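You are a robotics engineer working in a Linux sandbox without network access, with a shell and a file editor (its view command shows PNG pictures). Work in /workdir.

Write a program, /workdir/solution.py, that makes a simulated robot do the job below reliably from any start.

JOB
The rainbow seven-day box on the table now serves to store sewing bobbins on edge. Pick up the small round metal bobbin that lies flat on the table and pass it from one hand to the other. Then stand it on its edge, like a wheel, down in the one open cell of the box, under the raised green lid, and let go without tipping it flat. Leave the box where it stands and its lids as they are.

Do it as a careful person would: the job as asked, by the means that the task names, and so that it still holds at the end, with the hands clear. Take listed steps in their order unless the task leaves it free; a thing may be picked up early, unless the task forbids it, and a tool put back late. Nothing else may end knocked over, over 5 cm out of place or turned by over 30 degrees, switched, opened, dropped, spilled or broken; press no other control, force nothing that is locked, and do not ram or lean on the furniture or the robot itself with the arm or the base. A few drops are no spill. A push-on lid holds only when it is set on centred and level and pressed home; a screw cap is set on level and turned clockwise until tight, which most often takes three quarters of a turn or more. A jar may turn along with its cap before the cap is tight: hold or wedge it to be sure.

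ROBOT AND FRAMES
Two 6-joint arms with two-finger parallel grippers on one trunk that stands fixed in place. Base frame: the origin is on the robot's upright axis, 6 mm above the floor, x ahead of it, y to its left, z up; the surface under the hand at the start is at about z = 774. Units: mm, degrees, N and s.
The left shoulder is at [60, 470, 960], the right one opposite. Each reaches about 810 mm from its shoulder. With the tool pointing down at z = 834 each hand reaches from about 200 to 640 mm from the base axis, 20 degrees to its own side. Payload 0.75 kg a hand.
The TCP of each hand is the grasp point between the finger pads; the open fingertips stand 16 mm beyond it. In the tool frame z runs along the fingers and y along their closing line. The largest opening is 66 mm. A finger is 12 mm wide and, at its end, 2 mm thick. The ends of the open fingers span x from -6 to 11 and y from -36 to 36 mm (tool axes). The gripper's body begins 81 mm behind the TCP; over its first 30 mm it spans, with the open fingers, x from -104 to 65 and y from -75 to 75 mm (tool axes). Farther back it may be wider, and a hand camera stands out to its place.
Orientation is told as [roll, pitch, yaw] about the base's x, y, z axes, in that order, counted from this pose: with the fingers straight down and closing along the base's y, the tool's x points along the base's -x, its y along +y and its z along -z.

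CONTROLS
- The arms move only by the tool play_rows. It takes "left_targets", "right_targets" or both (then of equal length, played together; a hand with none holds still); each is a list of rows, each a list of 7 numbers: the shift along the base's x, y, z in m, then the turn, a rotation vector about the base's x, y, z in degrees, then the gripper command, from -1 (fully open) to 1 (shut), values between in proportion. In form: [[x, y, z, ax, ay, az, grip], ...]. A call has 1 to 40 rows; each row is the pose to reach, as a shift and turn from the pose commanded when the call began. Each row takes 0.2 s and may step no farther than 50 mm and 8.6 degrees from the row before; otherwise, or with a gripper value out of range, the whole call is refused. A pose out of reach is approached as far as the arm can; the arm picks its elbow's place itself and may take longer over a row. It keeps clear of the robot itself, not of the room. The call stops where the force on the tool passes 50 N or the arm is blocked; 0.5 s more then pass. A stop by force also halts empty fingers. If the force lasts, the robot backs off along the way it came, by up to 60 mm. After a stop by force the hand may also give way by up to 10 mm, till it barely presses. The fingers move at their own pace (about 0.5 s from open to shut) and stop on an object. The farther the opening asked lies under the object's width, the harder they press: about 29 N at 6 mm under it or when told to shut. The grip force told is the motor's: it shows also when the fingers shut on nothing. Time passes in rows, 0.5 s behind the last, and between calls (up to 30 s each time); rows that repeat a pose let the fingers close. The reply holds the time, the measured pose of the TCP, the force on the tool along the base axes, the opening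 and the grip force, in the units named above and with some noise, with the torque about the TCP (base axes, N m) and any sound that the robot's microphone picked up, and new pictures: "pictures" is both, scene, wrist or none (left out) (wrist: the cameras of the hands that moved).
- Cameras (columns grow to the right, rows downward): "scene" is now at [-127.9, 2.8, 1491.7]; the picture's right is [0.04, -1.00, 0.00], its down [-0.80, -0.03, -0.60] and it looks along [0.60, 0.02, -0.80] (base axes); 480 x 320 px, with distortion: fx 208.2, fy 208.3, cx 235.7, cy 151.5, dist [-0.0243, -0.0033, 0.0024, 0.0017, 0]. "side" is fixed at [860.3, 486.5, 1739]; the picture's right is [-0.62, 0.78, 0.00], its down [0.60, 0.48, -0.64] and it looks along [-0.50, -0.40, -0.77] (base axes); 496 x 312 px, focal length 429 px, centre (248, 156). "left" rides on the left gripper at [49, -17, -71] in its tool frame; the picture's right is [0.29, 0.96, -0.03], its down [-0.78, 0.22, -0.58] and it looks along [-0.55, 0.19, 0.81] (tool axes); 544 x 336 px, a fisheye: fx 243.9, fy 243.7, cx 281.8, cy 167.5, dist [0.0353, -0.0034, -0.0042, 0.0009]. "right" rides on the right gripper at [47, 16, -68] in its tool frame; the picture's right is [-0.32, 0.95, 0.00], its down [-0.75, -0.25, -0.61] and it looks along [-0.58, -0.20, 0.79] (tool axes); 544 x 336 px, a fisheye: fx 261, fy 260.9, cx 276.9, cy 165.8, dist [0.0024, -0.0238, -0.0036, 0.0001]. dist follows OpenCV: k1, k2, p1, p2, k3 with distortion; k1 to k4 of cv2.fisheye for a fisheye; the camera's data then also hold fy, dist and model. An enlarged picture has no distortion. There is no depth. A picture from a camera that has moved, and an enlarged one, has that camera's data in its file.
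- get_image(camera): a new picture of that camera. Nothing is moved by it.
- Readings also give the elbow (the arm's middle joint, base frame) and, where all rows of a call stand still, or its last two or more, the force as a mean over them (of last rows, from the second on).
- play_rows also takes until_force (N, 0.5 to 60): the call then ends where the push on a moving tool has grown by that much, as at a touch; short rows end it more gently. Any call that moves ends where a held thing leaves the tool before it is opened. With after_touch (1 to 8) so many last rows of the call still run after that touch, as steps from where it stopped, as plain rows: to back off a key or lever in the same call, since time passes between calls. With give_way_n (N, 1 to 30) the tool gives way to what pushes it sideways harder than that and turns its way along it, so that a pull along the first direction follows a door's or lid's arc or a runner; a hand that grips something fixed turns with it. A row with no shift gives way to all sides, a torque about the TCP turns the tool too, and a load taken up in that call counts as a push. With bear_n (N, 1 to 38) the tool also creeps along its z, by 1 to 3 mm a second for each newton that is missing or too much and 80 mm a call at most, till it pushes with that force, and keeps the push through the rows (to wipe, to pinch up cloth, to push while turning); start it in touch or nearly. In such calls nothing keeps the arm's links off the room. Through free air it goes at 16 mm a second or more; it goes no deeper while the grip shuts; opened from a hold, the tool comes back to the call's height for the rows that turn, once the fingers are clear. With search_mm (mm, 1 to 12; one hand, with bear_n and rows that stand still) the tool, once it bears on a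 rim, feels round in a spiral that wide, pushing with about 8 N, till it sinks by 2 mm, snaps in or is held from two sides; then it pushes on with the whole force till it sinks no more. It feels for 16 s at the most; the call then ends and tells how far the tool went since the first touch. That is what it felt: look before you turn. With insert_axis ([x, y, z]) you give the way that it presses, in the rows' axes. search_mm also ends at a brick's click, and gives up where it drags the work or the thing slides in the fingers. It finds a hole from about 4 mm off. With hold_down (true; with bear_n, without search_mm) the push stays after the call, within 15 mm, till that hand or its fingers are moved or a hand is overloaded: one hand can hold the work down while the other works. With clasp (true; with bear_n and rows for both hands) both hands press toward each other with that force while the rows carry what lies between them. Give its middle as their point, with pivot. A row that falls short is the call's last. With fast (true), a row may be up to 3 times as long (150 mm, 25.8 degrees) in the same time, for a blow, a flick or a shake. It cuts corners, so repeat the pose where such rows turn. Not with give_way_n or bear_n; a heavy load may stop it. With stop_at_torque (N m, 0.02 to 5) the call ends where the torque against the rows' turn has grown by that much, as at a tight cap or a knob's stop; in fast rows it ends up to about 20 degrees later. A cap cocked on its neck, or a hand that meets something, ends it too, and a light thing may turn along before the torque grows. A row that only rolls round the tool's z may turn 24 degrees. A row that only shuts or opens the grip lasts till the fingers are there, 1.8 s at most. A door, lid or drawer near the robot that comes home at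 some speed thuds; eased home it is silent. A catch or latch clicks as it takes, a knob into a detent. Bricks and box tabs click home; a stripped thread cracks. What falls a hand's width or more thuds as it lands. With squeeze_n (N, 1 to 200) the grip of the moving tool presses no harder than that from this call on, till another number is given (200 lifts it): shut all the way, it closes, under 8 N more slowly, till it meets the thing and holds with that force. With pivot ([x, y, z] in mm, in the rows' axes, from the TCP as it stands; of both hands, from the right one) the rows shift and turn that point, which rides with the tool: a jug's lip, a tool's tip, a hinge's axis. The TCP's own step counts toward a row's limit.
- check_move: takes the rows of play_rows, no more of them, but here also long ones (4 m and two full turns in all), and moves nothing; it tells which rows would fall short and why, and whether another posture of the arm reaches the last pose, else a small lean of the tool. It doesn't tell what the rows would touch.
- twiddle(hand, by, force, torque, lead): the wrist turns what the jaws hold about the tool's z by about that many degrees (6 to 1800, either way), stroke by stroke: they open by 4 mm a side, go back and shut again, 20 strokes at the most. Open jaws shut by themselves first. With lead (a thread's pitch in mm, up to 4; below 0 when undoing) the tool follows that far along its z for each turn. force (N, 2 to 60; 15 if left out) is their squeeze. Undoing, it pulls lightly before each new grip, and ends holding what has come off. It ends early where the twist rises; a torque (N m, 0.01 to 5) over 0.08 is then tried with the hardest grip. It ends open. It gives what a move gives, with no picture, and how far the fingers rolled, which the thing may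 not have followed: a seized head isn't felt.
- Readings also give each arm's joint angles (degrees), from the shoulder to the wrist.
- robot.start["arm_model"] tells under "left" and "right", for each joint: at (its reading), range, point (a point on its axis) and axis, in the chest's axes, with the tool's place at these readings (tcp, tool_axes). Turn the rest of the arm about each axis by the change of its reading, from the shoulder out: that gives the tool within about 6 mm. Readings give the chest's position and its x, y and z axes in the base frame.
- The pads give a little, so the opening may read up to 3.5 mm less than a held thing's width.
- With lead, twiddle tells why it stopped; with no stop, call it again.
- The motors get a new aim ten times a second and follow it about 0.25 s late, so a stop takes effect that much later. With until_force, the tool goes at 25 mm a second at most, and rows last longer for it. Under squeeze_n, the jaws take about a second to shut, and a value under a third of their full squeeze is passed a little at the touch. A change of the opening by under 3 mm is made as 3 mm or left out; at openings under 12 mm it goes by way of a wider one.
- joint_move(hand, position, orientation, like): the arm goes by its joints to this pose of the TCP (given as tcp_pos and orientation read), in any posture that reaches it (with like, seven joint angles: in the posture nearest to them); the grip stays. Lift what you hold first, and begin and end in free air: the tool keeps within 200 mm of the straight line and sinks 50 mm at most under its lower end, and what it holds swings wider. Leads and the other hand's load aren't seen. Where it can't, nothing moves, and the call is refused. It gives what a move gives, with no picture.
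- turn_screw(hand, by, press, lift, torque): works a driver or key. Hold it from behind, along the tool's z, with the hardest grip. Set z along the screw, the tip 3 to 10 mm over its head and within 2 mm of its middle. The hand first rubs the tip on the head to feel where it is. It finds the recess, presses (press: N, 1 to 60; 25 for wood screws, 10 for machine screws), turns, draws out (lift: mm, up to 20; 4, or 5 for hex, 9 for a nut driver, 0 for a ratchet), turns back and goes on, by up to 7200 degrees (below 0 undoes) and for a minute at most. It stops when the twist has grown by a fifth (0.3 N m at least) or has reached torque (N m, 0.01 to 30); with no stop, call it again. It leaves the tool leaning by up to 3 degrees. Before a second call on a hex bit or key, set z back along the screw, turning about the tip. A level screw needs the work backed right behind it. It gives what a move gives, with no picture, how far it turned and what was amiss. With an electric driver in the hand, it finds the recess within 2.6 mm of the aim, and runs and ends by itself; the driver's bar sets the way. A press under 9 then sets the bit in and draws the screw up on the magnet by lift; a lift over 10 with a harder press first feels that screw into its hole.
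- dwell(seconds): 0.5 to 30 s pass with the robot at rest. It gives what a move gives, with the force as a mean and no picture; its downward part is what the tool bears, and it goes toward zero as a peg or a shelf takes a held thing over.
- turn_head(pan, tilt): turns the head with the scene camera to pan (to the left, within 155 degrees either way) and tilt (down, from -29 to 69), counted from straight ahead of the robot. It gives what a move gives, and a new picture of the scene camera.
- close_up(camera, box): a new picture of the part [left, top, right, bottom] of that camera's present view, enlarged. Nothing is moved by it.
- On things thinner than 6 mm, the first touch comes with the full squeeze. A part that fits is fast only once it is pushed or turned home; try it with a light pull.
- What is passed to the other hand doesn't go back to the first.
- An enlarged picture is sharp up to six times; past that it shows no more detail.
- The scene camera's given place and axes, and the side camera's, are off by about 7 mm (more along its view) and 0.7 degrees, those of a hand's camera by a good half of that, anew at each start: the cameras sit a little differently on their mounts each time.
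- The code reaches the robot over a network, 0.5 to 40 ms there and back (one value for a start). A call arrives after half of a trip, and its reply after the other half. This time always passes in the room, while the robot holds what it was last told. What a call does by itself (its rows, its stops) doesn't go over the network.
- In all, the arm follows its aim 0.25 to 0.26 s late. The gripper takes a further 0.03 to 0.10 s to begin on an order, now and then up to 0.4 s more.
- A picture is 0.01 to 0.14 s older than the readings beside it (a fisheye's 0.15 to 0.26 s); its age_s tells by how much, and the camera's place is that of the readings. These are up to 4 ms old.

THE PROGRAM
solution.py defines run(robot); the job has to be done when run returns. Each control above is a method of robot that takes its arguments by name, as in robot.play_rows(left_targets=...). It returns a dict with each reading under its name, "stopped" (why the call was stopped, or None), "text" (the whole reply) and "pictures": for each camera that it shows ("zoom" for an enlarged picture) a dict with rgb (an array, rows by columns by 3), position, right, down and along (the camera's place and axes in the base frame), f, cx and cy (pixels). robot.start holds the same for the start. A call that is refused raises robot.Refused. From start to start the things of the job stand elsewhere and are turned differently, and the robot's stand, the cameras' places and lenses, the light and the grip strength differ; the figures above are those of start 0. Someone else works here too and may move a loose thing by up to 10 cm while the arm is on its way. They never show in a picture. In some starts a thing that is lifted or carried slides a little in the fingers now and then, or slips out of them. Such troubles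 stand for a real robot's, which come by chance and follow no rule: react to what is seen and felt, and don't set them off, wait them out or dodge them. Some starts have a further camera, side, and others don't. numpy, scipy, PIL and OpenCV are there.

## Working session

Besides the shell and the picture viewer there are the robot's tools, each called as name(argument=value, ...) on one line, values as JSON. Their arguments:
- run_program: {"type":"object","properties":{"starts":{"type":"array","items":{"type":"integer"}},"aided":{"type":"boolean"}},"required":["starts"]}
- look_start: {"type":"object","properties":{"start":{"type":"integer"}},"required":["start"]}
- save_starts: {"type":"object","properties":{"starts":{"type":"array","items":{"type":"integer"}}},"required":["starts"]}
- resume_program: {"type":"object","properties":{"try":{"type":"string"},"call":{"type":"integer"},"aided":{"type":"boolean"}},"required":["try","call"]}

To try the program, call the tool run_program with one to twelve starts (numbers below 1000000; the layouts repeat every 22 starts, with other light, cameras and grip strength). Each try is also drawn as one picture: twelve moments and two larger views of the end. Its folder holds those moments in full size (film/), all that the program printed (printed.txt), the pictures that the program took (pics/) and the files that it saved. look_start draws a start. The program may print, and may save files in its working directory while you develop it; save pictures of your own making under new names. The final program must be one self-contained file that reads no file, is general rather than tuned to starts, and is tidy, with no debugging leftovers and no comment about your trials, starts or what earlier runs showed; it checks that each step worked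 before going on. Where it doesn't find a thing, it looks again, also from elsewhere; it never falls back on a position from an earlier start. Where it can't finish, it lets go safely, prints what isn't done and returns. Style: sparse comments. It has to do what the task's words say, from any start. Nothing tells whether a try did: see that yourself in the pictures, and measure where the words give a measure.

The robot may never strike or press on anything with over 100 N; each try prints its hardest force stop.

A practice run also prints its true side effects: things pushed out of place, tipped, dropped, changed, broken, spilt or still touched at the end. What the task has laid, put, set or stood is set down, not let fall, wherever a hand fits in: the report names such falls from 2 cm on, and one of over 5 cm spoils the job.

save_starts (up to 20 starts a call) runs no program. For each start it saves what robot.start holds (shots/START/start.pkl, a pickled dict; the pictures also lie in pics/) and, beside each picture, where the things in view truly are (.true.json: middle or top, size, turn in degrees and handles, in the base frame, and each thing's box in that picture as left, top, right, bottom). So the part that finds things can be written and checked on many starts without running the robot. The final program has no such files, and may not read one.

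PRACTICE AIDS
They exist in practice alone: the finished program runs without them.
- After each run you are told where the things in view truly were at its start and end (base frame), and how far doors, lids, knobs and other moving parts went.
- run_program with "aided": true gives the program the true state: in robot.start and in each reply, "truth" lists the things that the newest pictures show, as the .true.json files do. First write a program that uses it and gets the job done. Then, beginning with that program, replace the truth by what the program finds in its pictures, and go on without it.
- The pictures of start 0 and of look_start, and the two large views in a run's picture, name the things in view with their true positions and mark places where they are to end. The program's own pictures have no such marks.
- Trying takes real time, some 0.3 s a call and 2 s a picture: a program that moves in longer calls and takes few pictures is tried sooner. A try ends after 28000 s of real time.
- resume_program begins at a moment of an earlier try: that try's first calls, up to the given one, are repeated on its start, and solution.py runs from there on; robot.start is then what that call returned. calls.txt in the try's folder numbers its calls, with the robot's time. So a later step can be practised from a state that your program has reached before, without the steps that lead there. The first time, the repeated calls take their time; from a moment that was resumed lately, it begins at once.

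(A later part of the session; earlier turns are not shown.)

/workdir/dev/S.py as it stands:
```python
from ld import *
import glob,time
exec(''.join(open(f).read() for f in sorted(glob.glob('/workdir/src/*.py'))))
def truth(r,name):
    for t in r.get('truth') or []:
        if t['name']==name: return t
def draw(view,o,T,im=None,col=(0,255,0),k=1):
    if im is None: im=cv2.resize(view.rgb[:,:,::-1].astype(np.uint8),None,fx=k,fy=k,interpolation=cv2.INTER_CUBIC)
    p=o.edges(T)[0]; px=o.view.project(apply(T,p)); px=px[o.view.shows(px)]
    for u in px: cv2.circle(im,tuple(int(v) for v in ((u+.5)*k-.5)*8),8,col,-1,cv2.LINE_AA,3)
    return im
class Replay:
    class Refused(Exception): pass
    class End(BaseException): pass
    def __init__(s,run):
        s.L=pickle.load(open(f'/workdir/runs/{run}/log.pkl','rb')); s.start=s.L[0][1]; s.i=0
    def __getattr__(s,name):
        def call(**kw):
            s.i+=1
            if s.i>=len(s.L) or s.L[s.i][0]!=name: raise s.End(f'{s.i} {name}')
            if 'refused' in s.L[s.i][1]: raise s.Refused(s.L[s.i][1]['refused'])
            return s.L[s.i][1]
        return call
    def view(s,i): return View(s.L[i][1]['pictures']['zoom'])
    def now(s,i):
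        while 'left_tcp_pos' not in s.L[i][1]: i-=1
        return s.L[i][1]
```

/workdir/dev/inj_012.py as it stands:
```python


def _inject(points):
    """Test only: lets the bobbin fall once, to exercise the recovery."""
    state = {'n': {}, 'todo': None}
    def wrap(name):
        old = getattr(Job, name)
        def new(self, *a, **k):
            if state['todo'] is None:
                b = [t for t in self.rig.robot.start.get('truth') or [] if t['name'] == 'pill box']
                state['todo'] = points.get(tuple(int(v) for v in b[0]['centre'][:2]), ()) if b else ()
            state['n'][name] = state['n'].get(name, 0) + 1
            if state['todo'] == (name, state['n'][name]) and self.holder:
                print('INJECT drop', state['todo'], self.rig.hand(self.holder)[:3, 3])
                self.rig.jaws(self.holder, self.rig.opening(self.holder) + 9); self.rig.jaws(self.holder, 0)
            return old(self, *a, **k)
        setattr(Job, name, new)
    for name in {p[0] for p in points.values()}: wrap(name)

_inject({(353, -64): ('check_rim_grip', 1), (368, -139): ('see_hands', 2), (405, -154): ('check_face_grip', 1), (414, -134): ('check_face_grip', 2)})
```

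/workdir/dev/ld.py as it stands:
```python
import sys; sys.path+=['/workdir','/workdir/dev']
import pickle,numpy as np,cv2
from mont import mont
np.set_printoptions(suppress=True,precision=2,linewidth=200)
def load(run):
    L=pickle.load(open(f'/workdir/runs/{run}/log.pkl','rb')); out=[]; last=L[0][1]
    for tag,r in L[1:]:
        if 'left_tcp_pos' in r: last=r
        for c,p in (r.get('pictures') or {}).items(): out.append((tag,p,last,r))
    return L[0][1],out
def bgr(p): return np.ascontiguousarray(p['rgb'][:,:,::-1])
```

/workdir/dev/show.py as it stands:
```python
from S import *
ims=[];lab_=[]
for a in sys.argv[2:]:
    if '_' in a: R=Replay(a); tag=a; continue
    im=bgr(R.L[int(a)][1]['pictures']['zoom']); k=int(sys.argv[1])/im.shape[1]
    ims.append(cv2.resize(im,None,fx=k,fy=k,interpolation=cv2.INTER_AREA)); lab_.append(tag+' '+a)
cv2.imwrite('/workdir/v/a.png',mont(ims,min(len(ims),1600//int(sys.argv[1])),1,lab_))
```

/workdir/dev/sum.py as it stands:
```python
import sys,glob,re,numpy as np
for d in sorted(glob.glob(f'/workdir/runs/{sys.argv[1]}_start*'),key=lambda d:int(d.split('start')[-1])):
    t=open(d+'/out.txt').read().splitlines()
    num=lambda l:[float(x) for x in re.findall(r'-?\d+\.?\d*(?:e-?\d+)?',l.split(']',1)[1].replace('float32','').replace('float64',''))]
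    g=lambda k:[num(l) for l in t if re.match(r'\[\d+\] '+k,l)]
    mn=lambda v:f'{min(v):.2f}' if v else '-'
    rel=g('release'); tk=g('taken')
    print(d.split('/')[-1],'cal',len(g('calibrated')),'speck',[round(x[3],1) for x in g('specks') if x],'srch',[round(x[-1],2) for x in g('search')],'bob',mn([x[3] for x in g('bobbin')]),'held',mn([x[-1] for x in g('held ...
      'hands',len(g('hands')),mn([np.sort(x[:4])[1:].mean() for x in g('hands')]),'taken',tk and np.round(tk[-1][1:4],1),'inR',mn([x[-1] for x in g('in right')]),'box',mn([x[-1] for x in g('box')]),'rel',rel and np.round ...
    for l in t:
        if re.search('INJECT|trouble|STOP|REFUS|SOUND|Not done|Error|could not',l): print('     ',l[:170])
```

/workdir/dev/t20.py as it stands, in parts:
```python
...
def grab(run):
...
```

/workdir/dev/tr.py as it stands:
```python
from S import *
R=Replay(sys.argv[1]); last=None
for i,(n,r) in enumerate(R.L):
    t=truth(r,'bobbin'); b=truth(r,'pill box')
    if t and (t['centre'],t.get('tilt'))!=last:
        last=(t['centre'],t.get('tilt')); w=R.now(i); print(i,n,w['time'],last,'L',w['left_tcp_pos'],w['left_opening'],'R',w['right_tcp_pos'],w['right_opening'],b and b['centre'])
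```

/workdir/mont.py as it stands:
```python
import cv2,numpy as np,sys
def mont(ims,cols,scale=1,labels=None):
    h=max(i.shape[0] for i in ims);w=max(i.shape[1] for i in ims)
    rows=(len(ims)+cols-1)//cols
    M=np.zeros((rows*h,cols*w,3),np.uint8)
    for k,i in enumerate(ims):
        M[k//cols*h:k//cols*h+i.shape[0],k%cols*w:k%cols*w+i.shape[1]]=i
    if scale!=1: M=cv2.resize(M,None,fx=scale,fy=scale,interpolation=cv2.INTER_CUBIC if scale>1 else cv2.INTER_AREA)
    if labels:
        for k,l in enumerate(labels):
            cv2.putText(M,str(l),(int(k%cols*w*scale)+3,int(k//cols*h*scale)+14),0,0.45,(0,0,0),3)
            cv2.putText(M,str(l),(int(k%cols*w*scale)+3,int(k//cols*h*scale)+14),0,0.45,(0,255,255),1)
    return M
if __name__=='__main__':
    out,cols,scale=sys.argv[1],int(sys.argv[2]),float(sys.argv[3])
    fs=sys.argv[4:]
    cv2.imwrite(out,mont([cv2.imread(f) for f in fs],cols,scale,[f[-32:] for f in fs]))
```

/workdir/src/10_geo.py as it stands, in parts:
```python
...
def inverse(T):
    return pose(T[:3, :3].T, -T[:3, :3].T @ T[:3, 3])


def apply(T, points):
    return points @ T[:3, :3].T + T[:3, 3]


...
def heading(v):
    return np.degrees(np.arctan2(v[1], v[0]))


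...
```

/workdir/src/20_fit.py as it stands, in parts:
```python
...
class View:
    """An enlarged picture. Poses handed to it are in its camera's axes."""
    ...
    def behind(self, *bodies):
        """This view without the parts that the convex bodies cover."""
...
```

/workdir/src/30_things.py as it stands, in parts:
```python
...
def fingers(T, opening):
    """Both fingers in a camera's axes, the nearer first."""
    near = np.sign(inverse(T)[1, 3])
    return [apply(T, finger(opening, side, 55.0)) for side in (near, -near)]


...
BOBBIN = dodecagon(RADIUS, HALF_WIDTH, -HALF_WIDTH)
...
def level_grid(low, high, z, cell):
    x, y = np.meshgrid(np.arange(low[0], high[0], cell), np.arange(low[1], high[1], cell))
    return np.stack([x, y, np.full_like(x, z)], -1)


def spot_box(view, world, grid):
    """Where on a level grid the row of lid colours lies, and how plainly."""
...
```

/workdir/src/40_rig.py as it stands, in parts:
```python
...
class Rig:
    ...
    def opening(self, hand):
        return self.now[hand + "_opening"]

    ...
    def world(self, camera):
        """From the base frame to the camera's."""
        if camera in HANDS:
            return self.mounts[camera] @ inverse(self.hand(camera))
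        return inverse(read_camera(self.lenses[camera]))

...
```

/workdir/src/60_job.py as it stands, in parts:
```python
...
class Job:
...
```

run_program(starts=[18,20,21,7,16], aided=true)

```text
start 18: the program ran to its end; ended at 186 s after 120 calls; force stops 0; side effects: none; picture: runs/013_start18/film.png
truly, at the start (base frame, mm): bobbin middle [508.0, 164.0, 776.0], turned 33.0 degrees; thursday cell of the pill box top [422.0, 34.0, 773.0], turned 20.0 degrees; thursday lid of the pill box middle [410.0, 66.0, 812.0], turned to 125.0 degrees (shut 0.0, open 125.0); monday lid of the pill box middle [349.0, 7.0, 795.0], turned to -0.0 degrees (shut 0.0, open 125.0); sugar loaf slice middle [562.0, 349.0, 787.0], turned -92.0 degrees; tuesday lid of the pill box middle [373.0, 16.0, 795.0], turned to -0.0 degrees (shut 0.0, open 125.0); saucer middle [562.0, 349.0, 780.0], turned -114.0 degrees; wednesday lid of the pill box middle [398.0, 24.0, 795.0], turned to -0.0 degrees (shut 0.0, open 125.0); friday lid of the pill box middle [447.0, 42.0, 795.0], turned to -0.0 degrees (shut 0.0, open 125.0); saturday lid of the pill box middle [471.0, 51.0, 795.0], turned to -0.0 degrees (shut 0.0, open 125.0); sunday lid of the pill box middle [495.0, 60.0, 795.0], turned to -0.0 degrees (shut 0.0, open 125.0); pill box middle [422.0, 34.0, 782.0], turned 20.0 degrees; sugar hammer middle [611.0, 477.0, 782.0], turned 14.0 degrees; copper jug middle [738.0, 280.0, 852.0], turned -24.0 degrees
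truly, at the end (base frame, mm): bobbin middle [422.0, 36.0, 785.0], turned 20.0 degrees; thursday cell of the pill box top [422.0, 34.0, 773.0], turned 20.0 degrees; sugar loaf slice middle [562.0, 349.0, 787.0], turned -92.0 degrees; saucer middle [562.0, 349.0, 780.0], turned -114.0 degrees; thursday lid of the pill box middle [410.0, 66.0, 812.0], turned to 125.0 degrees (shut 0.0, open 125.0); sugar hammer middle [611.0, 477.0, 782.0], turned 14.0 degrees; sugar breaking block middle [572.0, 656.0, 800.0], turned -54.0 degrees
truly, parts that move: thursday lid of the pill box turns from 0 (shut) to 125 (open) degrees: 125 at the start, 125 to 125 on the way, 125 at the end; monday lid of the pill box turns from 0 (shut) to 125 (open) degrees: -0 at the start, -0 to -0 on the way, -0 at the end; tuesday lid of the pill box turns from 0 (shut) to 125 (open) degrees: -0 at the start, -0 to -0 on the way, -0 at the end; wednesday lid of the pill box turns from 0 (shut) to 125 (open) degrees: -0 at the start, -0 to -0 on the way, -0 at the end; friday lid of the pill box turns from 0 (shut) to 125 (open) degrees: -0 at the start, -0 to -0 on the way, -0 at the end; saturday lid of the pill box turns from 0 (shut) to 125 (open) degrees: -0 at the start, -0 to -0 on the way, -0 at the end; sunday lid of the pill box turns from 0 (shut) to 125 (open) degrees: -0 at the start, -0 to -0 on the way, -0 at the end
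[120] The bobbin was passed from the left hand to the right and stands on its edge in the open cell.

start 20: the program ran to its end; ended at 205 s after 134 calls; force stops 0; side effects: none; picture: runs/013_start20/film.png
truly, at the start (base frame, mm): bobbin middle [402.0, 117.0, 792.0], turned 9.0 degrees; thursday cell of the pill box top [463.0, -114.0, 788.0], turned 50.0 degrees; thursday lid of the pill box middle [437.0, -92.0, 827.0], turned to 125.0 degrees (shut 0.0, open 125.0); monday lid of the pill box middle [414.0, -174.0, 811.0], turned to -0.0 degrees (shut 0.0, open 125.0); tuesday lid of the pill box middle [431.0, -154.0, 811.0], turned to -0.0 degrees (shut 0.0, open 125.0); wednesday lid of the pill box middle [447.0, -134.0, 811.0], turned to -0.0 degrees (shut 0.0, open 125.0); friday lid of the pill box middle [481.0, -95.0, 811.0], turned to -0.0 degrees (shut 0.0, open 125.0); pill box middle [463.0, -114.0, 797.0], turned 50.0 degrees; saturday lid of the pill box middle [498.0, -75.0, 811.0], turned to -0.0 degrees (shut 0.0, open 125.0); sunday lid of the pill box middle [514.0, -55.0, 811.0], turned to -0.0 degrees (shut 0.0, open 125.0); sugar loaf slice middle [504.0, 365.0, 804.0], turned -128.0 degrees; saucer middle [504.0, 365.0, 796.0], turned -149.0 degrees; copper jug middle [683.0, 281.0, 868.0], turned 28.0 degrees
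truly, at the end (base frame, mm): bobbin middle [463.0, -113.0, 800.0], turned -130.0 degrees; thursday cell of the pill box top [463.0, -114.0, 788.0], turned 50.0 degrees; sugar loaf slice middle [504.0, 365.0, 804.0], turned -128.0 degrees; saucer middle [504.0, 365.0, 796.0], turned -149.0 degrees; monday lid of the pill box middle [414.0, -174.0, 811.0], turned to -0.0 degrees (shut 0.0, open 125.0); tuesday lid of the pill box middle [431.0, -154.0, 811.0], turned to -0.0 degrees (shut 0.0, open 125.0); sugar hammer middle [547.0, 485.0, 797.0], turned -16.0 degrees; wednesday lid of the pill box middle [447.0, -134.0, 811.0], turned to -0.0 degrees (shut 0.0, open 125.0); thursday lid of the pill box middle [437.0, -92.0, 827.0], turned to 125.0 degrees (shut 0.0, open 125.0); pill box middle [463.0, -114.0, 797.0], turned 50.0 degrees; sugar breaking block middle [564.0, 670.0, 816.0], turned -41.0 degrees; friday lid of the pill box middle [481.0, -95.0, 811.0], turned to -0.0 degrees (shut 0.0, open 125.0)
truly, parts that move: thursday lid of the pill box turns from 0 (shut) to 125 (open) degrees: 125 at the start, 125 to 125 on the way, 125 at the end; monday lid of the pill box turns from 0 (shut) to 125 (open) degrees: -0 at the start, -0 to -0 on the way, -0 at the end; tuesday lid of the pill box turns from 0 (shut) to 125 (open) degrees: -0 at the start, -0 to -0 on the way, -0 at the end; wednesday lid of the pill box turns from 0 (shut) to 125 (open) degrees: -0 at the start, -0 to -0 on the way, -0 at the end; friday lid of the pill box turns from 0 (shut) to 125 (open) degrees: -0 at the start, -0 to -0 on the way, -0 at the end; saturday lid of the pill box turns from 0 (shut) to 125 (open) degrees: -0 at the start, -0 to -0 on the way, -0 at the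 end; sunday lid of the pill box turns from 0 (shut) to 125 (open) degrees: -0 at the start, -0 to -0 on the way, -0 at the end
[134] The bobbin was passed from the left hand to the right and stands on its edge in the open cell.

start 21: the program ran to its end; ended at 123 s after 84 calls; force stops 0; side effects: none; picture: runs/013_start21/film.png
truly, at the start (base frame, mm): bobbin middle [417.0, 48.0, 777.0], turned -28.0 degrees; thursday cell of the pill box top [440.0, -96.0, 773.0], turned 5.0 degrees; monday lid of the pill box middle [362.0, -103.0, 795.0], turned to -0.0 degrees (shut 0.0, open 125.0); tuesday lid of the pill box middle [388.0, -101.0, 795.0], turned to -0.0 degrees (shut 0.0, open 125.0); wednesday lid of the pill box middle [414.0, -99.0, 795.0], turned to -0.0 degrees (shut 0.0, open 125.0); thursday lid of the pill box middle [437.0, -61.0, 812.0], turned to 125.0 degrees (shut 0.0, open 125.0); friday lid of the pill box middle [466.0, -94.0, 795.0], turned to -0.0 degrees (shut 0.0, open 125.0); pill box middle [440.0, -96.0, 782.0], turned 5.0 degrees; saturday lid of the pill box middle [492.0, -92.0, 795.0], turned to -0.0 degrees (shut 0.0, open 125.0); sunday lid of the pill box middle [517.0, -90.0, 795.0], turned to -0.0 degrees (shut 0.0, open 125.0); sugar loaf slice middle [567.0, 245.0, 787.0], turned -85.0 degrees; saucer middle [567.0, 245.0, 780.0], turned -108.0 degrees
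truly, at the end (base frame, mm): bobbin middle [437.0, -96.0, 785.0], turned -175.0 degrees; thursday cell of the pill box top [440.0, -96.0, 773.0], turned 5.0 degrees; sugar breaking block middle [549.0, 560.0, 800.0], turned -72.0 degrees; monday lid of the pill box middle [362.0, -103.0, 795.0], turned to -0.0 degrees (shut 0.0, open 125.0); tuesday lid of the pill box middle [388.0, -101.0, 795.0], turned to -0.0 degrees (shut 0.0, open 125.0); sugar loaf slice middle [567.0, 245.0, 787.0], turned -85.0 degrees; wednesday lid of the pill box middle [414.0, -99.0, 795.0], turned to -0.0 degrees (shut 0.0, open 125.0); saucer middle [567.0, 245.0, 780.0], turned -108.0 degrees; pill box middle [440.0, -96.0, 782.0], turned 5.0 degrees; sugar hammer middle [606.0, 357.0, 782.0], turned -23.0 degrees; friday lid of the pill box middle [466.0, -94.0, 795.0], turned to -0.0 degrees (shut 0.0, open 125.0); thursday lid of the pill box middle [437.0, -61.0, 812.0], turned to 125.0 degrees (shut 0.0, open 125.0)
truly, parts that move: monday lid of the pill box turns from 0 (shut) to 125 (open) degrees: -0 at the start, -0 to -0 on the way, -0 at the end; tuesday lid of the pill box turns from 0 (shut) to 125 (open) degrees: -0 at the start, -0 to -0 on the way, -0 at the end; wednesday lid of the pill box turns from 0 (shut) to 125 (open) degrees: -0 at the start, -0 to -0 on the way, -0 at the end; thursday lid of the pill box turns from 0 (shut) to 125 (open) degrees: 125 at the start, 125 to 125 on the way, 125 at the end; friday lid of the pill box turns from 0 (shut) to 125 (open) degrees: -0 at the start, -0 to -0 on the way, -0 at the end; saturday lid of the pill box turns from 0 (shut) to 125 (open) degrees: -0 at the start, -0 to -0 on the way, -0 at the end;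 sunday lid of the pill box turns from 0 (shut) to 125 (open) degrees: -0 at the start, -0 to -0 on the way, -0 at the end
[84] The bobbin was passed from the left hand to the right and stands on its edge in the open cell.

start 7: the program ran to its end; ended at 175 s after 107 calls; force stops 0; side effects: none; picture: runs/013_start7/film.png
truly, at the start (base frame, mm): bobbin middle [483.0, 322.0, 785.0], turned -3.0 degrees; thursday cell of the pill box top [522.0, -11.0, 781.0], turned 115.0 degrees; thursday lid of the pill box middle [491.0, -25.0, 820.0], turned to 125.0 degrees (shut 0.0, open 125.0); sunday lid of the pill box middle [490.0, 60.0, 803.0], turned to -0.0 degrees (shut 0.0, open 125.0); saturday lid of the pill box middle [501.0, 37.0, 803.0], turned to -0.0 degrees (shut 0.0, open 125.0); friday lid of the pill box middle [512.0, 13.0, 803.0], turned to -0.0 degrees (shut 0.0, open 125.0); wednesday lid of the pill box middle [534.0, -34.0, 803.0], turned to -0.0 degrees (shut 0.0, open 125.0); pill box middle [522.0, -11.0, 790.0], turned 115.0 degrees; tuesday lid of the pill box middle [545.0, -58.0, 803.0], turned to -0.0 degrees (shut 0.0, open 125.0); monday lid of the pill box middle [556.0, -81.0, 803.0], turned to -0.0 degrees (shut 0.0, open 125.0); sugar loaf slice middle [567.0, 478.0, 795.0], turned -82.0 degrees; saucer middle [567.0, 478.0, 788.0], turned -104.0 degrees; sugar hammer middle [570.0, 648.0, 790.0], turned -39.0 degrees
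truly, at the end (base frame, mm): bobbin middle [518.0, -12.0, 793.0], turned 30.0 degrees; thursday cell of the pill box top [522.0, -11.0, 781.0], turned 115.0 degrees; sugar loaf slice middle [567.0, 478.0, 795.0], turned -82.0 degrees; saucer middle [567.0, 478.0, 788.0], turned -104.0 degrees
truly, parts that move: thursday lid of the pill box turns from 0 (shut) to 125 (open) degrees: 125 at the start, 125 to 125 on the way, 125 at the end; sunday lid of the pill box turns from 0 (shut) to 125 (open) degrees: -0 at the start, -0 to -0 on the way, -0 at the end; saturday lid of the pill box turns from 0 (shut) to 125 (open) degrees: -0 at the start, -0 to -0 on the way, -0 at the end; friday lid of the pill box turns from 0 (shut) to 125 (open) degrees: -0 at the start, -0 to -0 on the way, -0 at the end; wednesday lid of the pill box turns from 0 (shut) to 125 (open) degrees: -0 at the start, -0 to -0 on the way, -0 at the end; tuesday lid of the pill box turns from 0 (shut) to 125 (open) degrees: -0 at the start, -0 to -0 on the way, -0 at the end; monday lid of the pill box turns from 0 (shut) to 125 (open) degrees: -0 at the start, -0 to -0 on the way, -0 at the end
[107] The bobbin was passed from the left hand to the right and stands on its edge in the open cell.

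start 16: the program ran to its end; ended at 241 s after 145 calls; force stops 0; side effects: none; picture: runs/013_start16/film.png
truly, at the start (base frame, mm): bobbin middle [540.0, 191.0, 791.0], turned -167.0 degrees; thursday cell of the pill box top [405.0, -154.0, 787.0], turned -15.0 degrees; thursday lid of the pill box middle [414.0, -121.0, 827.0], turned to 125.0 degrees (shut 0.0, open 125.0); monday lid of the pill box middle [330.0, -135.0, 810.0], turned to -0.0 degrees (shut 0.0, open 125.0); tuesday lid of the pill box middle [355.0, -141.0, 810.0], turned to -0.0 degrees (shut 0.0, open 125.0); wednesday lid of the pill box middle [380.0, -148.0, 810.0], turned to -0.0 degrees (shut 0.0, open 125.0); friday lid of the pill box middle [430.0, -162.0, 810.0], turned to -0.0 degrees (shut 0.0, open 125.0); pill box middle [405.0, -154.0, 797.0], turned -15.0 degrees; saturday lid of the pill box middle [455.0, -168.0, 810.0], turned to -0.0 degrees (shut 0.0, open 125.0); sunday lid of the pill box middle [481.0, -175.0, 810.0], turned to -0.0 degrees (shut 0.0, open 125.0); sugar loaf slice middle [589.0, 316.0, 804.0], turned -120.0 degrees; saucer middle [589.0, 316.0, 795.0], turned -141.0 degrees
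truly, at the end (base frame, mm): bobbin middle [408.0, -151.0, 799.0], turned -15.0 degrees; thursday cell of the pill box top [405.0, -154.0, 787.0], turned -15.0 degrees; monday lid of the pill box middle [330.0, -135.0, 810.0], turned to -0.0 degrees (shut 0.0, open 125.0); tuesday lid of the pill box middle [355.0, -141.0, 810.0], turned to -0.0 degrees (shut 0.0, open 125.0); wednesday lid of the pill box middle [380.0, -148.0, 810.0], turned to -0.0 degrees (shut 0.0, open 125.0); friday lid of the pill box middle [430.0, -162.0, 810.0], turned to -0.0 degrees (shut 0.0, open 125.0); pill box middle [405.0, -154.0, 797.0], turned -15.0 degrees; saturday lid of the pill box middle [455.0, -168.0, 810.0], turned to -0.0 degrees (shut 0.0, open 125.0); thursday lid of the pill box middle [414.0, -121.0, 827.0], turned to 125.0 degrees (shut 0.0, open 125.0); sunday lid of the pill box middle [481.0, -175.0, 810.0], turned to -0.0 degrees (shut 0.0, open 125.0); sugar loaf slice middle [589.0, 316.0, 804.0], turned -120.0 degrees; saucer middle [589.0, 316.0, 795.0], turned -141.0 degrees; sugar hammer middle [603.0, 423.0, 796.0], turned -4.0 degrees
truly, parts that move: thursday lid of the pill box turns from 0 (shut) to 125 (open) degrees: 125 at the start, 125 to 125 on the way, 125 at the end; monday lid of the pill box turns from 0 (shut) to 125 (open) degrees: -0 at the start, -0 to -0 on the way, -0 at the end; tuesday lid of the pill box turns from 0 (shut) to 125 (open) degrees: -0 at the start, -0 to -0 on the way, -0 at the end; wednesday lid of the pill box turns from 0 (shut) to 125 (open) degrees: -0 at the start, -0 to -0 on the way, -0 at the end; friday lid of the pill box turns from 0 (shut) to 125 (open) degrees: -0 at the start, -0 to -0 on the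 way, -0 at the end; saturday lid of the pill box turns from 0 (shut) to 125 (open) degrees: -0 at the start, -0 to -0 on the way, -0 at the end; sunday lid of the pill box turns from 0 (shut) to 125 (open) degrees: -0 at the start, -0 to -0 on the way, -0 at the end
[145] The bobbin was passed from the left hand to the right and stands on its edge in the open cell.
```

```bash
cd /workdir && python3 dev/sum.py 013; grep -h "lay" runs/013_start{18,20,16}/out.txt | cut -c1-120; echo; cut -c1-150 runs/013_start7/out.txt | tail -32; cd dev; python3 tr.py 013_start7 | tail -9 | cut -c1-170
```

```text
013_start7 cal 2 speck [5.3, 4.0] srch [0.89, 0.74] bob 0.88 held 0.89 hands 6 0.69 taken [-0.   0.3  3.6] inR 0.71 box 0.34 rel [] chk -
      [39] INJECT slide [371.12  60.98 899.48]
      [69] INJECT slide [526.38 -13.46 872.3 ]
      [85] Going on after a trouble: the bobbin does not go down to the cell's floor.
      [92] STOPPED stopped in row 15 (right hand): the held thing left the tool; the commanded pose is now the measured one
      [92] Going on after a trouble: the right arm stopped: stopped in row 15 (right hand): the held thing left the tool; the commanded pose is now the measured one.
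013_start16 cal 2 speck [5.4, 6.3, 3.8] srch [0.86, 0.94, 0.95] bob 0.90 held 0.91 hands 5 0.87 taken [ 0.2 -0.  -0.2] inR 0.88 box 0.83 rel [  0.5   1.1 -10. ] chk 0.89
      [57] INJECT drop [377.62  63.02 886.97]
      [58] SOUND heard: thud
      [60] Going on after a trouble: the bobbin is not in the right hand.
      [86] Going on after a trouble: the bobbin has to be set down for a better grip.
013_start18 cal 2 speck [4.6, 3.8] srch [0.87, 0.95] bob 0.82 held 0.89 hands 5 0.74 taken [ 2.  -2.7 -0.8] inR 0.58 box 0.59 rel [-1.4  0.8 -9.4] chk 0.78
      [57] INJECT flat [358.93 137.52 904.24]
      [67] Going on after a trouble: the bobbin is not in the right hand.
013_start20 cal 2 speck [5.8, 5.5] srch [0.93, 0.42, 0.41, 0.92] bob 0.82 held 0.92 hands 7 0.85 taken [ 0.  -0.9  1. ] inR 0.70 box 0.85 rel [-0.5  0.1 -9.9] chk 0.93
      [60] INJECT edge [409.78  56.26 912.5 ]
      [70] Going on after a trouble: the bobbin is not in the right hand.
013_start21 cal 2 speck [6.0] srch [0.93] bob 0.84 held 0.79 hands 5 0.78 taken [ 0.7 -0.3  0.1] inR 0.86 box 0.80 rel [-0.  -0.2 -9.8] chk 0.89
      [32] INJECT slide [389.77  58.67 899.41]
      [54] INJECT box [407.57  59.76 911.04]
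      [60] INJECT slide [ 497.5  -147.53  898.32]
[90] lay 15 [ 0.72  0.83 14.9 ] 0.2959003394289581 [4.1, 2.6, 6.3]
[91] lay 12 [ 0.5   0.53 11.61] 0.2959003394289581 [1.7, 2.3, 5.3]
[92] lay 9 [0.17 0.11 8.32] 0.2959003394289581 [-2.3, -0.9, 4.6]
[93] lay 6 [-0.03 -0.03  4.92] 0.2959003394289581 [-2.7, -0.9, 4.9]
[94] lay 3 [0.85 0.46 3.79] 0.2959003394289581 [3.8, 2.3, 6.2]
[95] lay 0 [0.92 0.47 3.7 ] 0.2959003394289581 [-7.5, -5.1, 11.7]

[69] INJECT slide [526.38 -13.46 872.3 ]
[71] in right 9.8 [ 0.78 -0.42  7.2 ] [1.34 3.17 0.84]
[72] box [533.66  -5.12 807.11] [ 0.05 -0.    1.  ] [114.75   0.5 ]
[72]  off [-0.02 -0.02 42.49] [3.04 3.41] [  45.   64.   24.   -3.   74. -158.]
[74] in right 9.8 [ 0.7  -0.6   7.34] [0.16 0.66 0.83]
[75] box [534.11  -5.95 806.82] [ 0.04 -0.01  1.  ] [114.67   0.5 ]
[75]  off [-0.46  1.57 20.32] [3.04 3.41] [  45.   65.   26.   -3.   71. -158.]
[77] box [537.99  -4.34 808.96] [ 0.04 -0.01  1.  ] [114.55   0.34]
[77]  off [ 0.31 -2.41 16.85] [3.04 3.41] [  45.   63.   32.   -3.   66. -158.]
[79] box [529.46  -8.78 809.13] [ 0.04 -0.01  1.  ] [115.26   0.39]
[79]  off [ 0.05 -3.38 14.69] [3.04 3.41] [  45.   62.   34.   -3.   64. -158.]
[81] box [530.24  -8.64 809.29] [ 0.04 -0.01  1.  ] [115.97   0.41]
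[81]  off [ 0.17 -4.37 14.34] [3.04 3.41] [  45.   62.   33.   -3.   64. -158.]
[83] box [530.02  -8.84 809.19] [ 0.04 -0.01  1.  ] [116.06   0.41]
[83]  off [ 0.16 -3.93 13.93] [3.04 3.41] [  45.   62.   34.   -3.   64. -158.]
[85] box [530.    -8.65 809.1 ] [ 0.04 -0.01  1.  ] [115.99   0.42]
[85]  off [ 0.36 -4.33 13.8 ] [3.04 3.41] [  45.   63.   33.   -3.   64. -158.]
[85] Going on after a trouble: the bobbin does not go down to the cell's floor.
[86] plan 3.58 [-0.04 -0.94  0.34] [ 0.1  -0.34 -0.93] (array([2.96, 2.95]), np.float64(15.443494675100318))
[88] box [532.11  -3.81 807.19] [ 0.04 -0.01  1.  ] [114.75   0.43]
[88] plan 3.58 [-0.04 -0.94  0.34] [ 0.1  -0.34 -0.93] (array([2.96, 2.95]), np.float64(15.443494675100318))
[90] box [516.84  -8.99 807.  ] [ 0.02 -0.03  1.  ] [114.7    0.89]
[91] in right 9.8 [ 0.83 -0.38  6.45] [ 0.33 -0.2   0.71]
[91] plan 1.83 [-0.02 -0.94  0.34] [ 0.05 -0.34 -0.94] (array([3.04, 3.41]), np.float64(15.565567755152555))
[92] STOPPED stopped in row 15 (right hand): the held thing left the tool; the commanded pose is now the measured one
[92] Going on after a trouble: the right arm stopped: stopped in row 15 (right hand): the held thing left the tool; the commanded pose is now the meas
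[99] specks [(array([535. , 617.5, 779.5]), np.float32(3.9667296)), (array([455. , 590. , 779.5]), np.float32(2.579903)), (array([ 795. , -157.5,  779
[103] search right [517.35  -8.04 767.62] [ 0.49 -0.86  0.12] 0.7395694808557867
[104] box [516.64 -10.18 805.03] [ 0.01 -0.04  1.  ] [114.63   0.68]
[104] stands [  0.22  -1.45 -37.45]
[104] stands [  0.22  -1.45 -37.45]
[107] The bobbin was passed from the left hand to the right and stands on its edge in the open cell.
70 play_rows 111.6 ([540.0, -1.0, 837.0], 92) L [265.5, 422.7, 1014.0] 50.2 R [529.8, -8.3, 857.8] 9.8 [522.0, -11.0, 790.0]
73 play_rows 113.2 ([538.0, -3.0, 815.0], 92) L [265.5, 422.7, 1014.0] 50.2 R [528.0, -10.1, 835.6] 9.8 [522.0, -11.0, 790.0]
76 play_rows 115.1 ([541.0, -1.0, 812.0], 91) L [265.5, 422.7, 1014.0] 50.2 R [530.8, -8.0, 831.7] 9.8 [524.0, -10.0, 794.0]
78 play_rows 116.6 ([543.0, 0.0, 811.0], 92) L [265.5, 422.7, 1014.0] 50.2 R [531.6, -7.9, 829.4] 9.9 [526.0, -9.0, 797.0]
80 play_rows 118.3 ([543.0, 0.0, 811.0], 91) L [265.5, 422.7, 1014.0] 50.2 R [532.4, -7.4, 829.0] 9.9 [526.0, -9.0, 797.0]
86 play_rows 125.0 ([521.0, -18.0, 890.0], 91) L [265.5, 422.7, 1014.0] 50.2 R [510.1, -25.5, 907.4] 9.8 [522.0, -10.0, 790.0]
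87 play_rows 128.7 ([529.0, -11.0, 905.0], 94) L [265.5, 422.7, 1014.0] 50.2 R [519.4, -18.4, 923.6] 9.8 [522.0, -10.0, 790.0]
89 play_rows 132.6 ([508.0, -32.0, 983.0], 94) L [265.5, 422.7, 1014.0] 50.2 R [497.7, -39.4, 1001.4] 9.8 [522.0, -10.0, 790.0]
92 play_rows 137.1 ([518.0, -12.0, 793.0], 90) L [265.5, 423.1, 1013.8] 50.2 R [508.8, -14.4, 883.8] 0.0 [522.0, -11.0, 790.0]
```

```bash
cd /workdir && cut -c1-150 runs/013_start7/out.txt | sed -n '9,32p'; cd dev; python3 show.py 400 013_start7 66 69 72 75 88 90 67 71; python3 tr.py 013_start7 | cut -c1-170 | head -14
```

```text
[31] held 18.2 [-4.3  -0.25 -1.31] [ 0.39  0.05 -0.92] 0.88581717
[35] held 18.2 [-1.27 -1.65 -2.24] [ 0.6   0.18 -0.78] 0.9446961
[39] INJECT slide [371.12  60.98 899.48]
[41] hands [0.16 0.52 0.84 0.71] [27.85 13.3   5.88] [-1.26 -0.67 -1.  ] [ 0.46  0.04 -0.89]
[41]  off [ 25.76 -14.68 -64.85] 4.0 [ 40.  35. 106. 119.  60. -66.]
[44] hands [0.33 0.82 0.68 0.93] [18.15  2.93  7.66] [-2.8  -0.04  1.03] [ 0.43  0.   -0.9 ]
[44]  off [ -9.84   2.18 -16.51] 4.0 [ 43.  37.  93. 107.  46. -44.]
[47] hands [0.91 0.87 0.82 0.9 ] [15.18 -1.58 10.46] [-3.46  0.08  1.76] [ 0.44 -0.   -0.9 ]
[47]  off [-2.58  1.77 -7.21] 4.0 [ 44.  35.  93. 101.  42. -35.]
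[50] hands [0.94 0.91 0.96 0.89] [14.9  -1.97 10.3 ] [-3.49  0.08  1.82] [ 0.43 -0.01 -0.9 ]
[50]  off [-1.87  0.43  0.63] 4.0 [ 45.  36.  92. 101.  41. -36.]
[53] hands [0.92 0.91 0.98 0.91] [14.96 -1.77 10.26] [-3.53  0.08  1.81] [ 0.44 -0.   -0.9 ]
[53]  off [ 0.12  0.28 -0.34] 4.0 [ 45.  36.  92. 102.  41. -36.]
[56] hands [0.9  0.9  0.97 0.92] [15.04 -2.38 10.27] [-3.43  0.2   2.01] [ 0.35 -0.   -0.94]
[56] taken 9.9 [-0.05  0.31  3.6 ] [0.   1.   0.09]
[59] in right 9.8 [-0.57 -0.89  4.53] [1.05 1.22 0.71]
[62] plan 3.65 [-0.   -0.94  0.34] [-0.   -0.34 -0.94] (array([2.33, 4.51]), np.float64(14.495000000000001))
[66] box [531.83  -4.76 805.94] [ 0.04 -0.    1.  ] [114.63   0.53]
[67] in right 9.8 [ 0.52 -0.95  7.23] [2.29 1.79 0.88]
[67] plan 3.45 [-0.02 -0.94  0.34] [ 0.05 -0.34 -0.94] (array([3.62, 3.76]), np.float64(16.427932184393818))
[69] box [533.22  -5.09 807.16] [ 0.05 -0.    1.  ] [114.79   0.57]
[69] INJECT slide [526.38 -13.46 872.3 ]
[71] in right 9.8 [ 0.78 -0.42  7.2 ] [1.34 3.17 0.84]
[72] box [533.66  -5.12 807.11] [ 0.05 -0.    1.  ] [114.75   0.5 ]
0 start 0.0 ([483.0, 322.0, 785.0], 0) L [374.2, 344.9, 1015.5] 65.9 R [352.9, -12.4, 963.5] 65.9 [522.0, -11.0, 790.0]
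29 play_rows 48.0 ([486.0, 320.0, 785.0], 3) L [483.2, 318.5, 797.8] 18.2 R [264.6, -422.4, 1013.3] 47.7 [522.0, -11.0, 790.0]
30 play_rows 51.0 ([455.0, 312.0, 868.0], 3) L [452.9, 311.2, 882.0] 18.2 R [264.6, -422.4, 1013.2] 47.7 [522.0, -11.0, 790.0]
32 play_rows 55.8 ([429.0, 205.0, 902.0], 40) L [425.0, 211.2, 914.0] 18.2 R [264.6, -422.4, 1013.2] 47.7 [522.0, -11.0, 790.0]
33 play_rows 60.3 ([396.0, 105.0, 901.0], 29) L [388.9, 115.5, 908.6] 18.2 R [264.5, -422.4, 1013.2] 47.7 [522.0, -11.0, 790.0]
34 play_rows 62.8 ([380.0, 64.0, 901.0], 27) L [371.4, 74.7, 906.7] 18.2 R [264.5, -422.4, 1013.2] 47.7 [522.0, -11.0, 790.0]
54 play_rows 83.7 ([379.0, 64.0, 900.0], 26) L [370.4, 74.3, 906.8] 18.2 R [389.3, 42.1, 912.3] 9.9 [522.0, -11.0, 790.0]
57 play_rows 85.1 ([379.0, 64.0, 899.0], 24) L [370.9, 74.1, 906.7] 50.2 R [389.1, 42.1, 911.0] 9.8 [522.0, -11.0, 790.0]
63 play_rows 99.5 ([437.0, 37.0, 892.0], 91) L [265.5, 422.7, 1014.1] 50.2 R [443.6, 22.6, 915.0] 9.8 [522.0, -11.0, 790.0]
64 play_rows 104.1 ([525.0, -1.0, 889.0], 89) L [265.5, 422.7, 1014.1] 50.2 R [513.7, -8.2, 907.8] 9.8 [522.0, -11.0, 790.0]
65 play_rows 105.2 ([524.0, -2.0, 889.0], 88) L [265.5, 422.7, 1014.1] 50.2 R [512.5, -9.2, 907.1] 9.8 [522.0, -11.0, 790.0]
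68 play_rows 109.3 ([529.0, -11.0, 865.0], 92) L [265.5, 422.7, 1014.1] 50.2 R [518.8, -17.9, 884.8] 9.8 [522.0, -11.0, 790.0]
70 play_rows 111.6 ([540.0, -1.0, 837.0], 92) L [265.5, 422.7, 1014.0] 50.2 R [529.8, -8.3, 857.8] 9.8 [522.0, -11.0, 790.0]
73 play_rows 113.2 ([538.0, -3.0, 815.0], 92) L [265.5, 422.7, 1014.0] 50.2 R [528.0, -10.1, 835.6] 9.8 [522.0, -11.0, 790.0]
```

View /workdir/v/a.png

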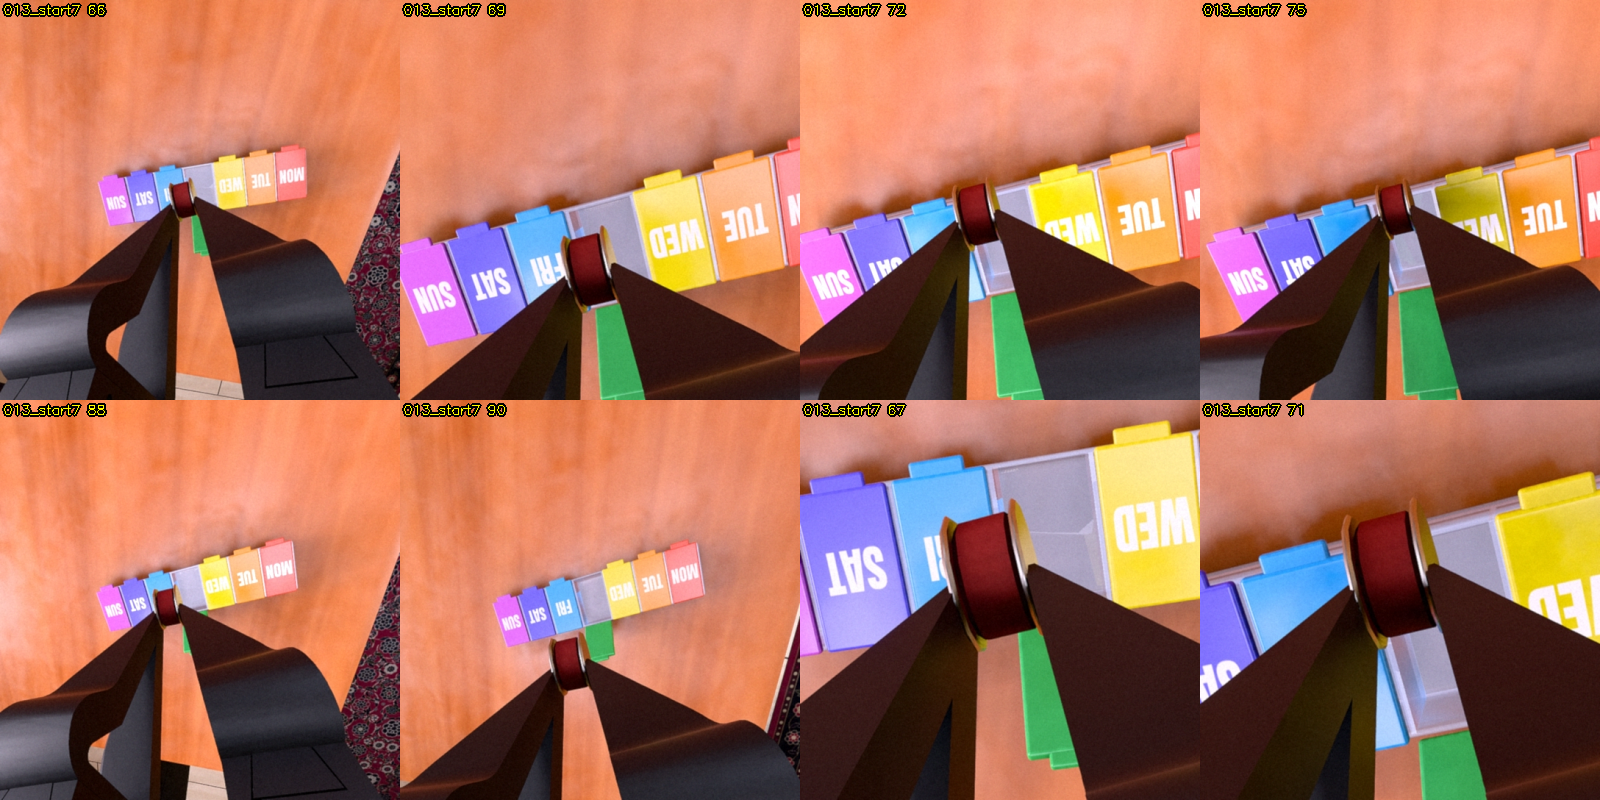

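```bash
cd /workdir/dev && cp inj_now.py inj_013.py && mkdir -p ../keep/src_v3 && cp ../src/* ../keep/src_v3/ && cat > grab.py <<'E'
# grab.py SRC INJ RUN... : replays runs and stores each see_box call's inputs
from ld import *
import glob,io,contextlib,os
src,inj=sys.argv[1:3]
for runname in sys.argv[3:]:
    ns={}
    exec(open('S.py').read().replace('/workdir/src',src),ns)
    if inj!='-': exec(open(inj).read(),ns)
    R=ns['Replay'](runname); out=[]; Job=ns['Job']; old=Job.see_box
    def new(self,hand,anew):
        b=self.box.copy(); ok=old(self,hand,anew); rig=self.rig
        out.append(dict(run=runname,i=R.i,box=b,after=self.box.copy(),anew=anew,world=rig.world(hand),mount=rig.mounts[hand],op=rig.opening(hand),held=self.held,pic=R.L[R.i][1]['pictures']['zoom']))
        return ok
    Job.see_box=new
    try:
        with contextlib.redirect_stdout(io.StringIO()): ns['run'](R)
    except ns['Replay'].End as e: print('end',e)
    os.makedirs('bx',exist_ok=True); pickle.dump(out,open(f'bx/{runname}.pkl','wb')); print(runname,len(out))
E
(python3 grab.py /workdir/keep/src_v2 - $(cd ../runs; ls -d 011_*) &
python3 grab.py /workdir/keep/src_v2 inj_012.py $(cd ../runs; ls -d 012_*); python3 grab.py /workdir/keep/src_v3 inj_013.py $(cd ../runs; ls -d 013_*); wait) | tr '\n' ' '
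cat > t23.py <<'E'
from S import *
np.set_printoptions(suppress=True,precision=1,linewidth=200)
for f in sorted(glob.glob('bx/*.pkl')):
    D=pickle.load(open(f,'rb'))
    for d in D:
        if not d['anew']: continue
        view=View(d['pic']).behind(*fingers(d['mount'],d['op']))
        if d['held'] is not None: view=view.behind(apply(d['mount']@d['held'],BOBBIN))
        box=d['box']; g,pl=spot_box(view,d['world'],level_grid(box[:3,3]-160,box[:3,3]+160,box[2,3],2.0))
        ref=d['after'] if '013_start7' not in f else [e for e in D if e['i']==90][0]['after']
        e=inverse(ref)@g; eye=inverse(d['world']@ref)[:3,3]; p=eye+(e[:3,3]-eye)*eye[2]/(eye[2]-e[2,3])
        print(d['run'],d['i'],p[:2],'z %.0f yaw %.1f plain %.2f'%(e[2,3],heading(e[:,0]),pl))
E
echo; python3 t23.py
```

```text
012_start13 8 012_start15 9 012_start16 8 012_start17 2 011_start45 8 011_start47 8 011_start48 8 011_start49 8 011_start50 8 011_start52 8 011_start54 9 011_start55 9 011_start56 8 011_start58 8 013_start16 9 013_start18 12 013_start20 8 013_start21 8 013_start7 12 
011_start45 60 [-2.1 -2.5] z 1 yaw 10.5 plain 0.44
011_start45 80 [-0.1 -3.8] z -2 yaw 1.3 plain 0.57
011_start47 60 [-0.8 -1. ] z -1 yaw 3.7 plain 0.28
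011_start47 80 [-1.4 -2.7] z 2 yaw 9.2 plain 0.35
011_start48 60 [  3.3 -10. ] z -11 yaw 15.1 plain 0.45
011_start48 80 [-0.2 -1.3] z -1 yaw 3.0 plain 0.49
011_start49 62 [ 0.1 -0.9] z -5 yaw -8.2 plain 0.26
011_start49 82 [ 2.  -5.8] z -1 yaw 3.9 plain 0.55
011_start50 60 [ 3.  -6.1] z -14 yaw 6.5 plain 0.58
011_start50 80 [-0.5 -3.5] z -0 yaw 0.6 plain 0.59
011_start52 62 [ 1.2 -2.3] z -6 yaw 5.7 plain 0.44
011_start52 82 [ 0.2 -1.6] z -3 yaw 2.5 plain 0.45
011_start54 78 [-0.5 -3.3] z -3 yaw 3.8 plain 0.51
011_start54 101 [-0.9 -2.4] z -2 yaw 3.5 plain 0.48
011_start55 62 [-0.8 -1.6] z 1 yaw 2.8 plain 0.45
011_start55 84 [-0.6 -2.7] z -0 yaw 5.8 plain 0.50
011_start56 68 [-0.3 -2. ] z -2 yaw 4.6 plain 0.45
011_start56 88 [-2.8 -2.3] z -0 yaw 8.0 plain 0.35
011_start58 62 [ 2.4 -3.1] z -16 yaw 4.0 plain 0.56
011_start58 82 [-1.4 -2.9] z 0 yaw 7.0 plain 0.49
012_start13 101 [  4.7 -10.5] z -15 yaw 8.8 plain 0.52
012_start13 121 [-0.2 -4.4] z -0 yaw 2.8 plain 0.59
012_start15 134 [-0.7 -3.1] z -3 yaw 5.8 plain 0.49
012_start15 157 [-0.4 -2. ] z -1 yaw 5.6 plain 0.54
012_start16 173 [ 3.3 -9.4] z -14 yaw 12.7 plain 0.49
012_start16 193 [-0.5 -3.5] z -1 yaw 6.4 plain 0.45
012_start17 90 [ 1.  -9.3] z -2 yaw 2.7 plain 0.41
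012_start17 118 [-0.7 -1.4] z -1 yaw -0.8 plain 0.60
013_start16 120 [ 3.8 -4. ] z -14 yaw 3.3 plain 0.46
013_start16 142 [-0.6 -2.2] z -0 yaw 0.5 plain 0.60
013_start18 22 [ 1.2 -1.6] z -0 yaw -0.7 plain 0.60
013_start18 78 [-0.5 -1.4] z -14 yaw -1.7 plain 0.61
013_start18 91 [-4.5 -1.2] z 11 yaw 3.0 plain 0.55
013_start18 117 [-2.  -1.7] z -2 yaw 0.5 plain 0.60
013_start20 111 [ 0.6 -0.4] z -15 yaw -9.1 plain 0.28
013_start20 131 [-1.6 -1.9] z -0 yaw -0.4 plain 0.60
013_start21 60 [ 1.2 -1.5] z -0 yaw -0.7 plain 0.58
013_start21 81 [-0.8 -2.1] z 0 yaw 2.0 plain 0.58
013_start7 66 [ 0.2 -8.9] z -8 yaw 2.3 plain 0.52
013_start7 88 [-1.1 -9.7] z -0 yaw 2.3 plain 0.47
013_start7 90 [ 0.4 -1.6] z -0 yaw -0.7 plain 0.59
013_start7 104 [-0.1 -2.3] z -8 yaw 2.3 plain 0.60
```

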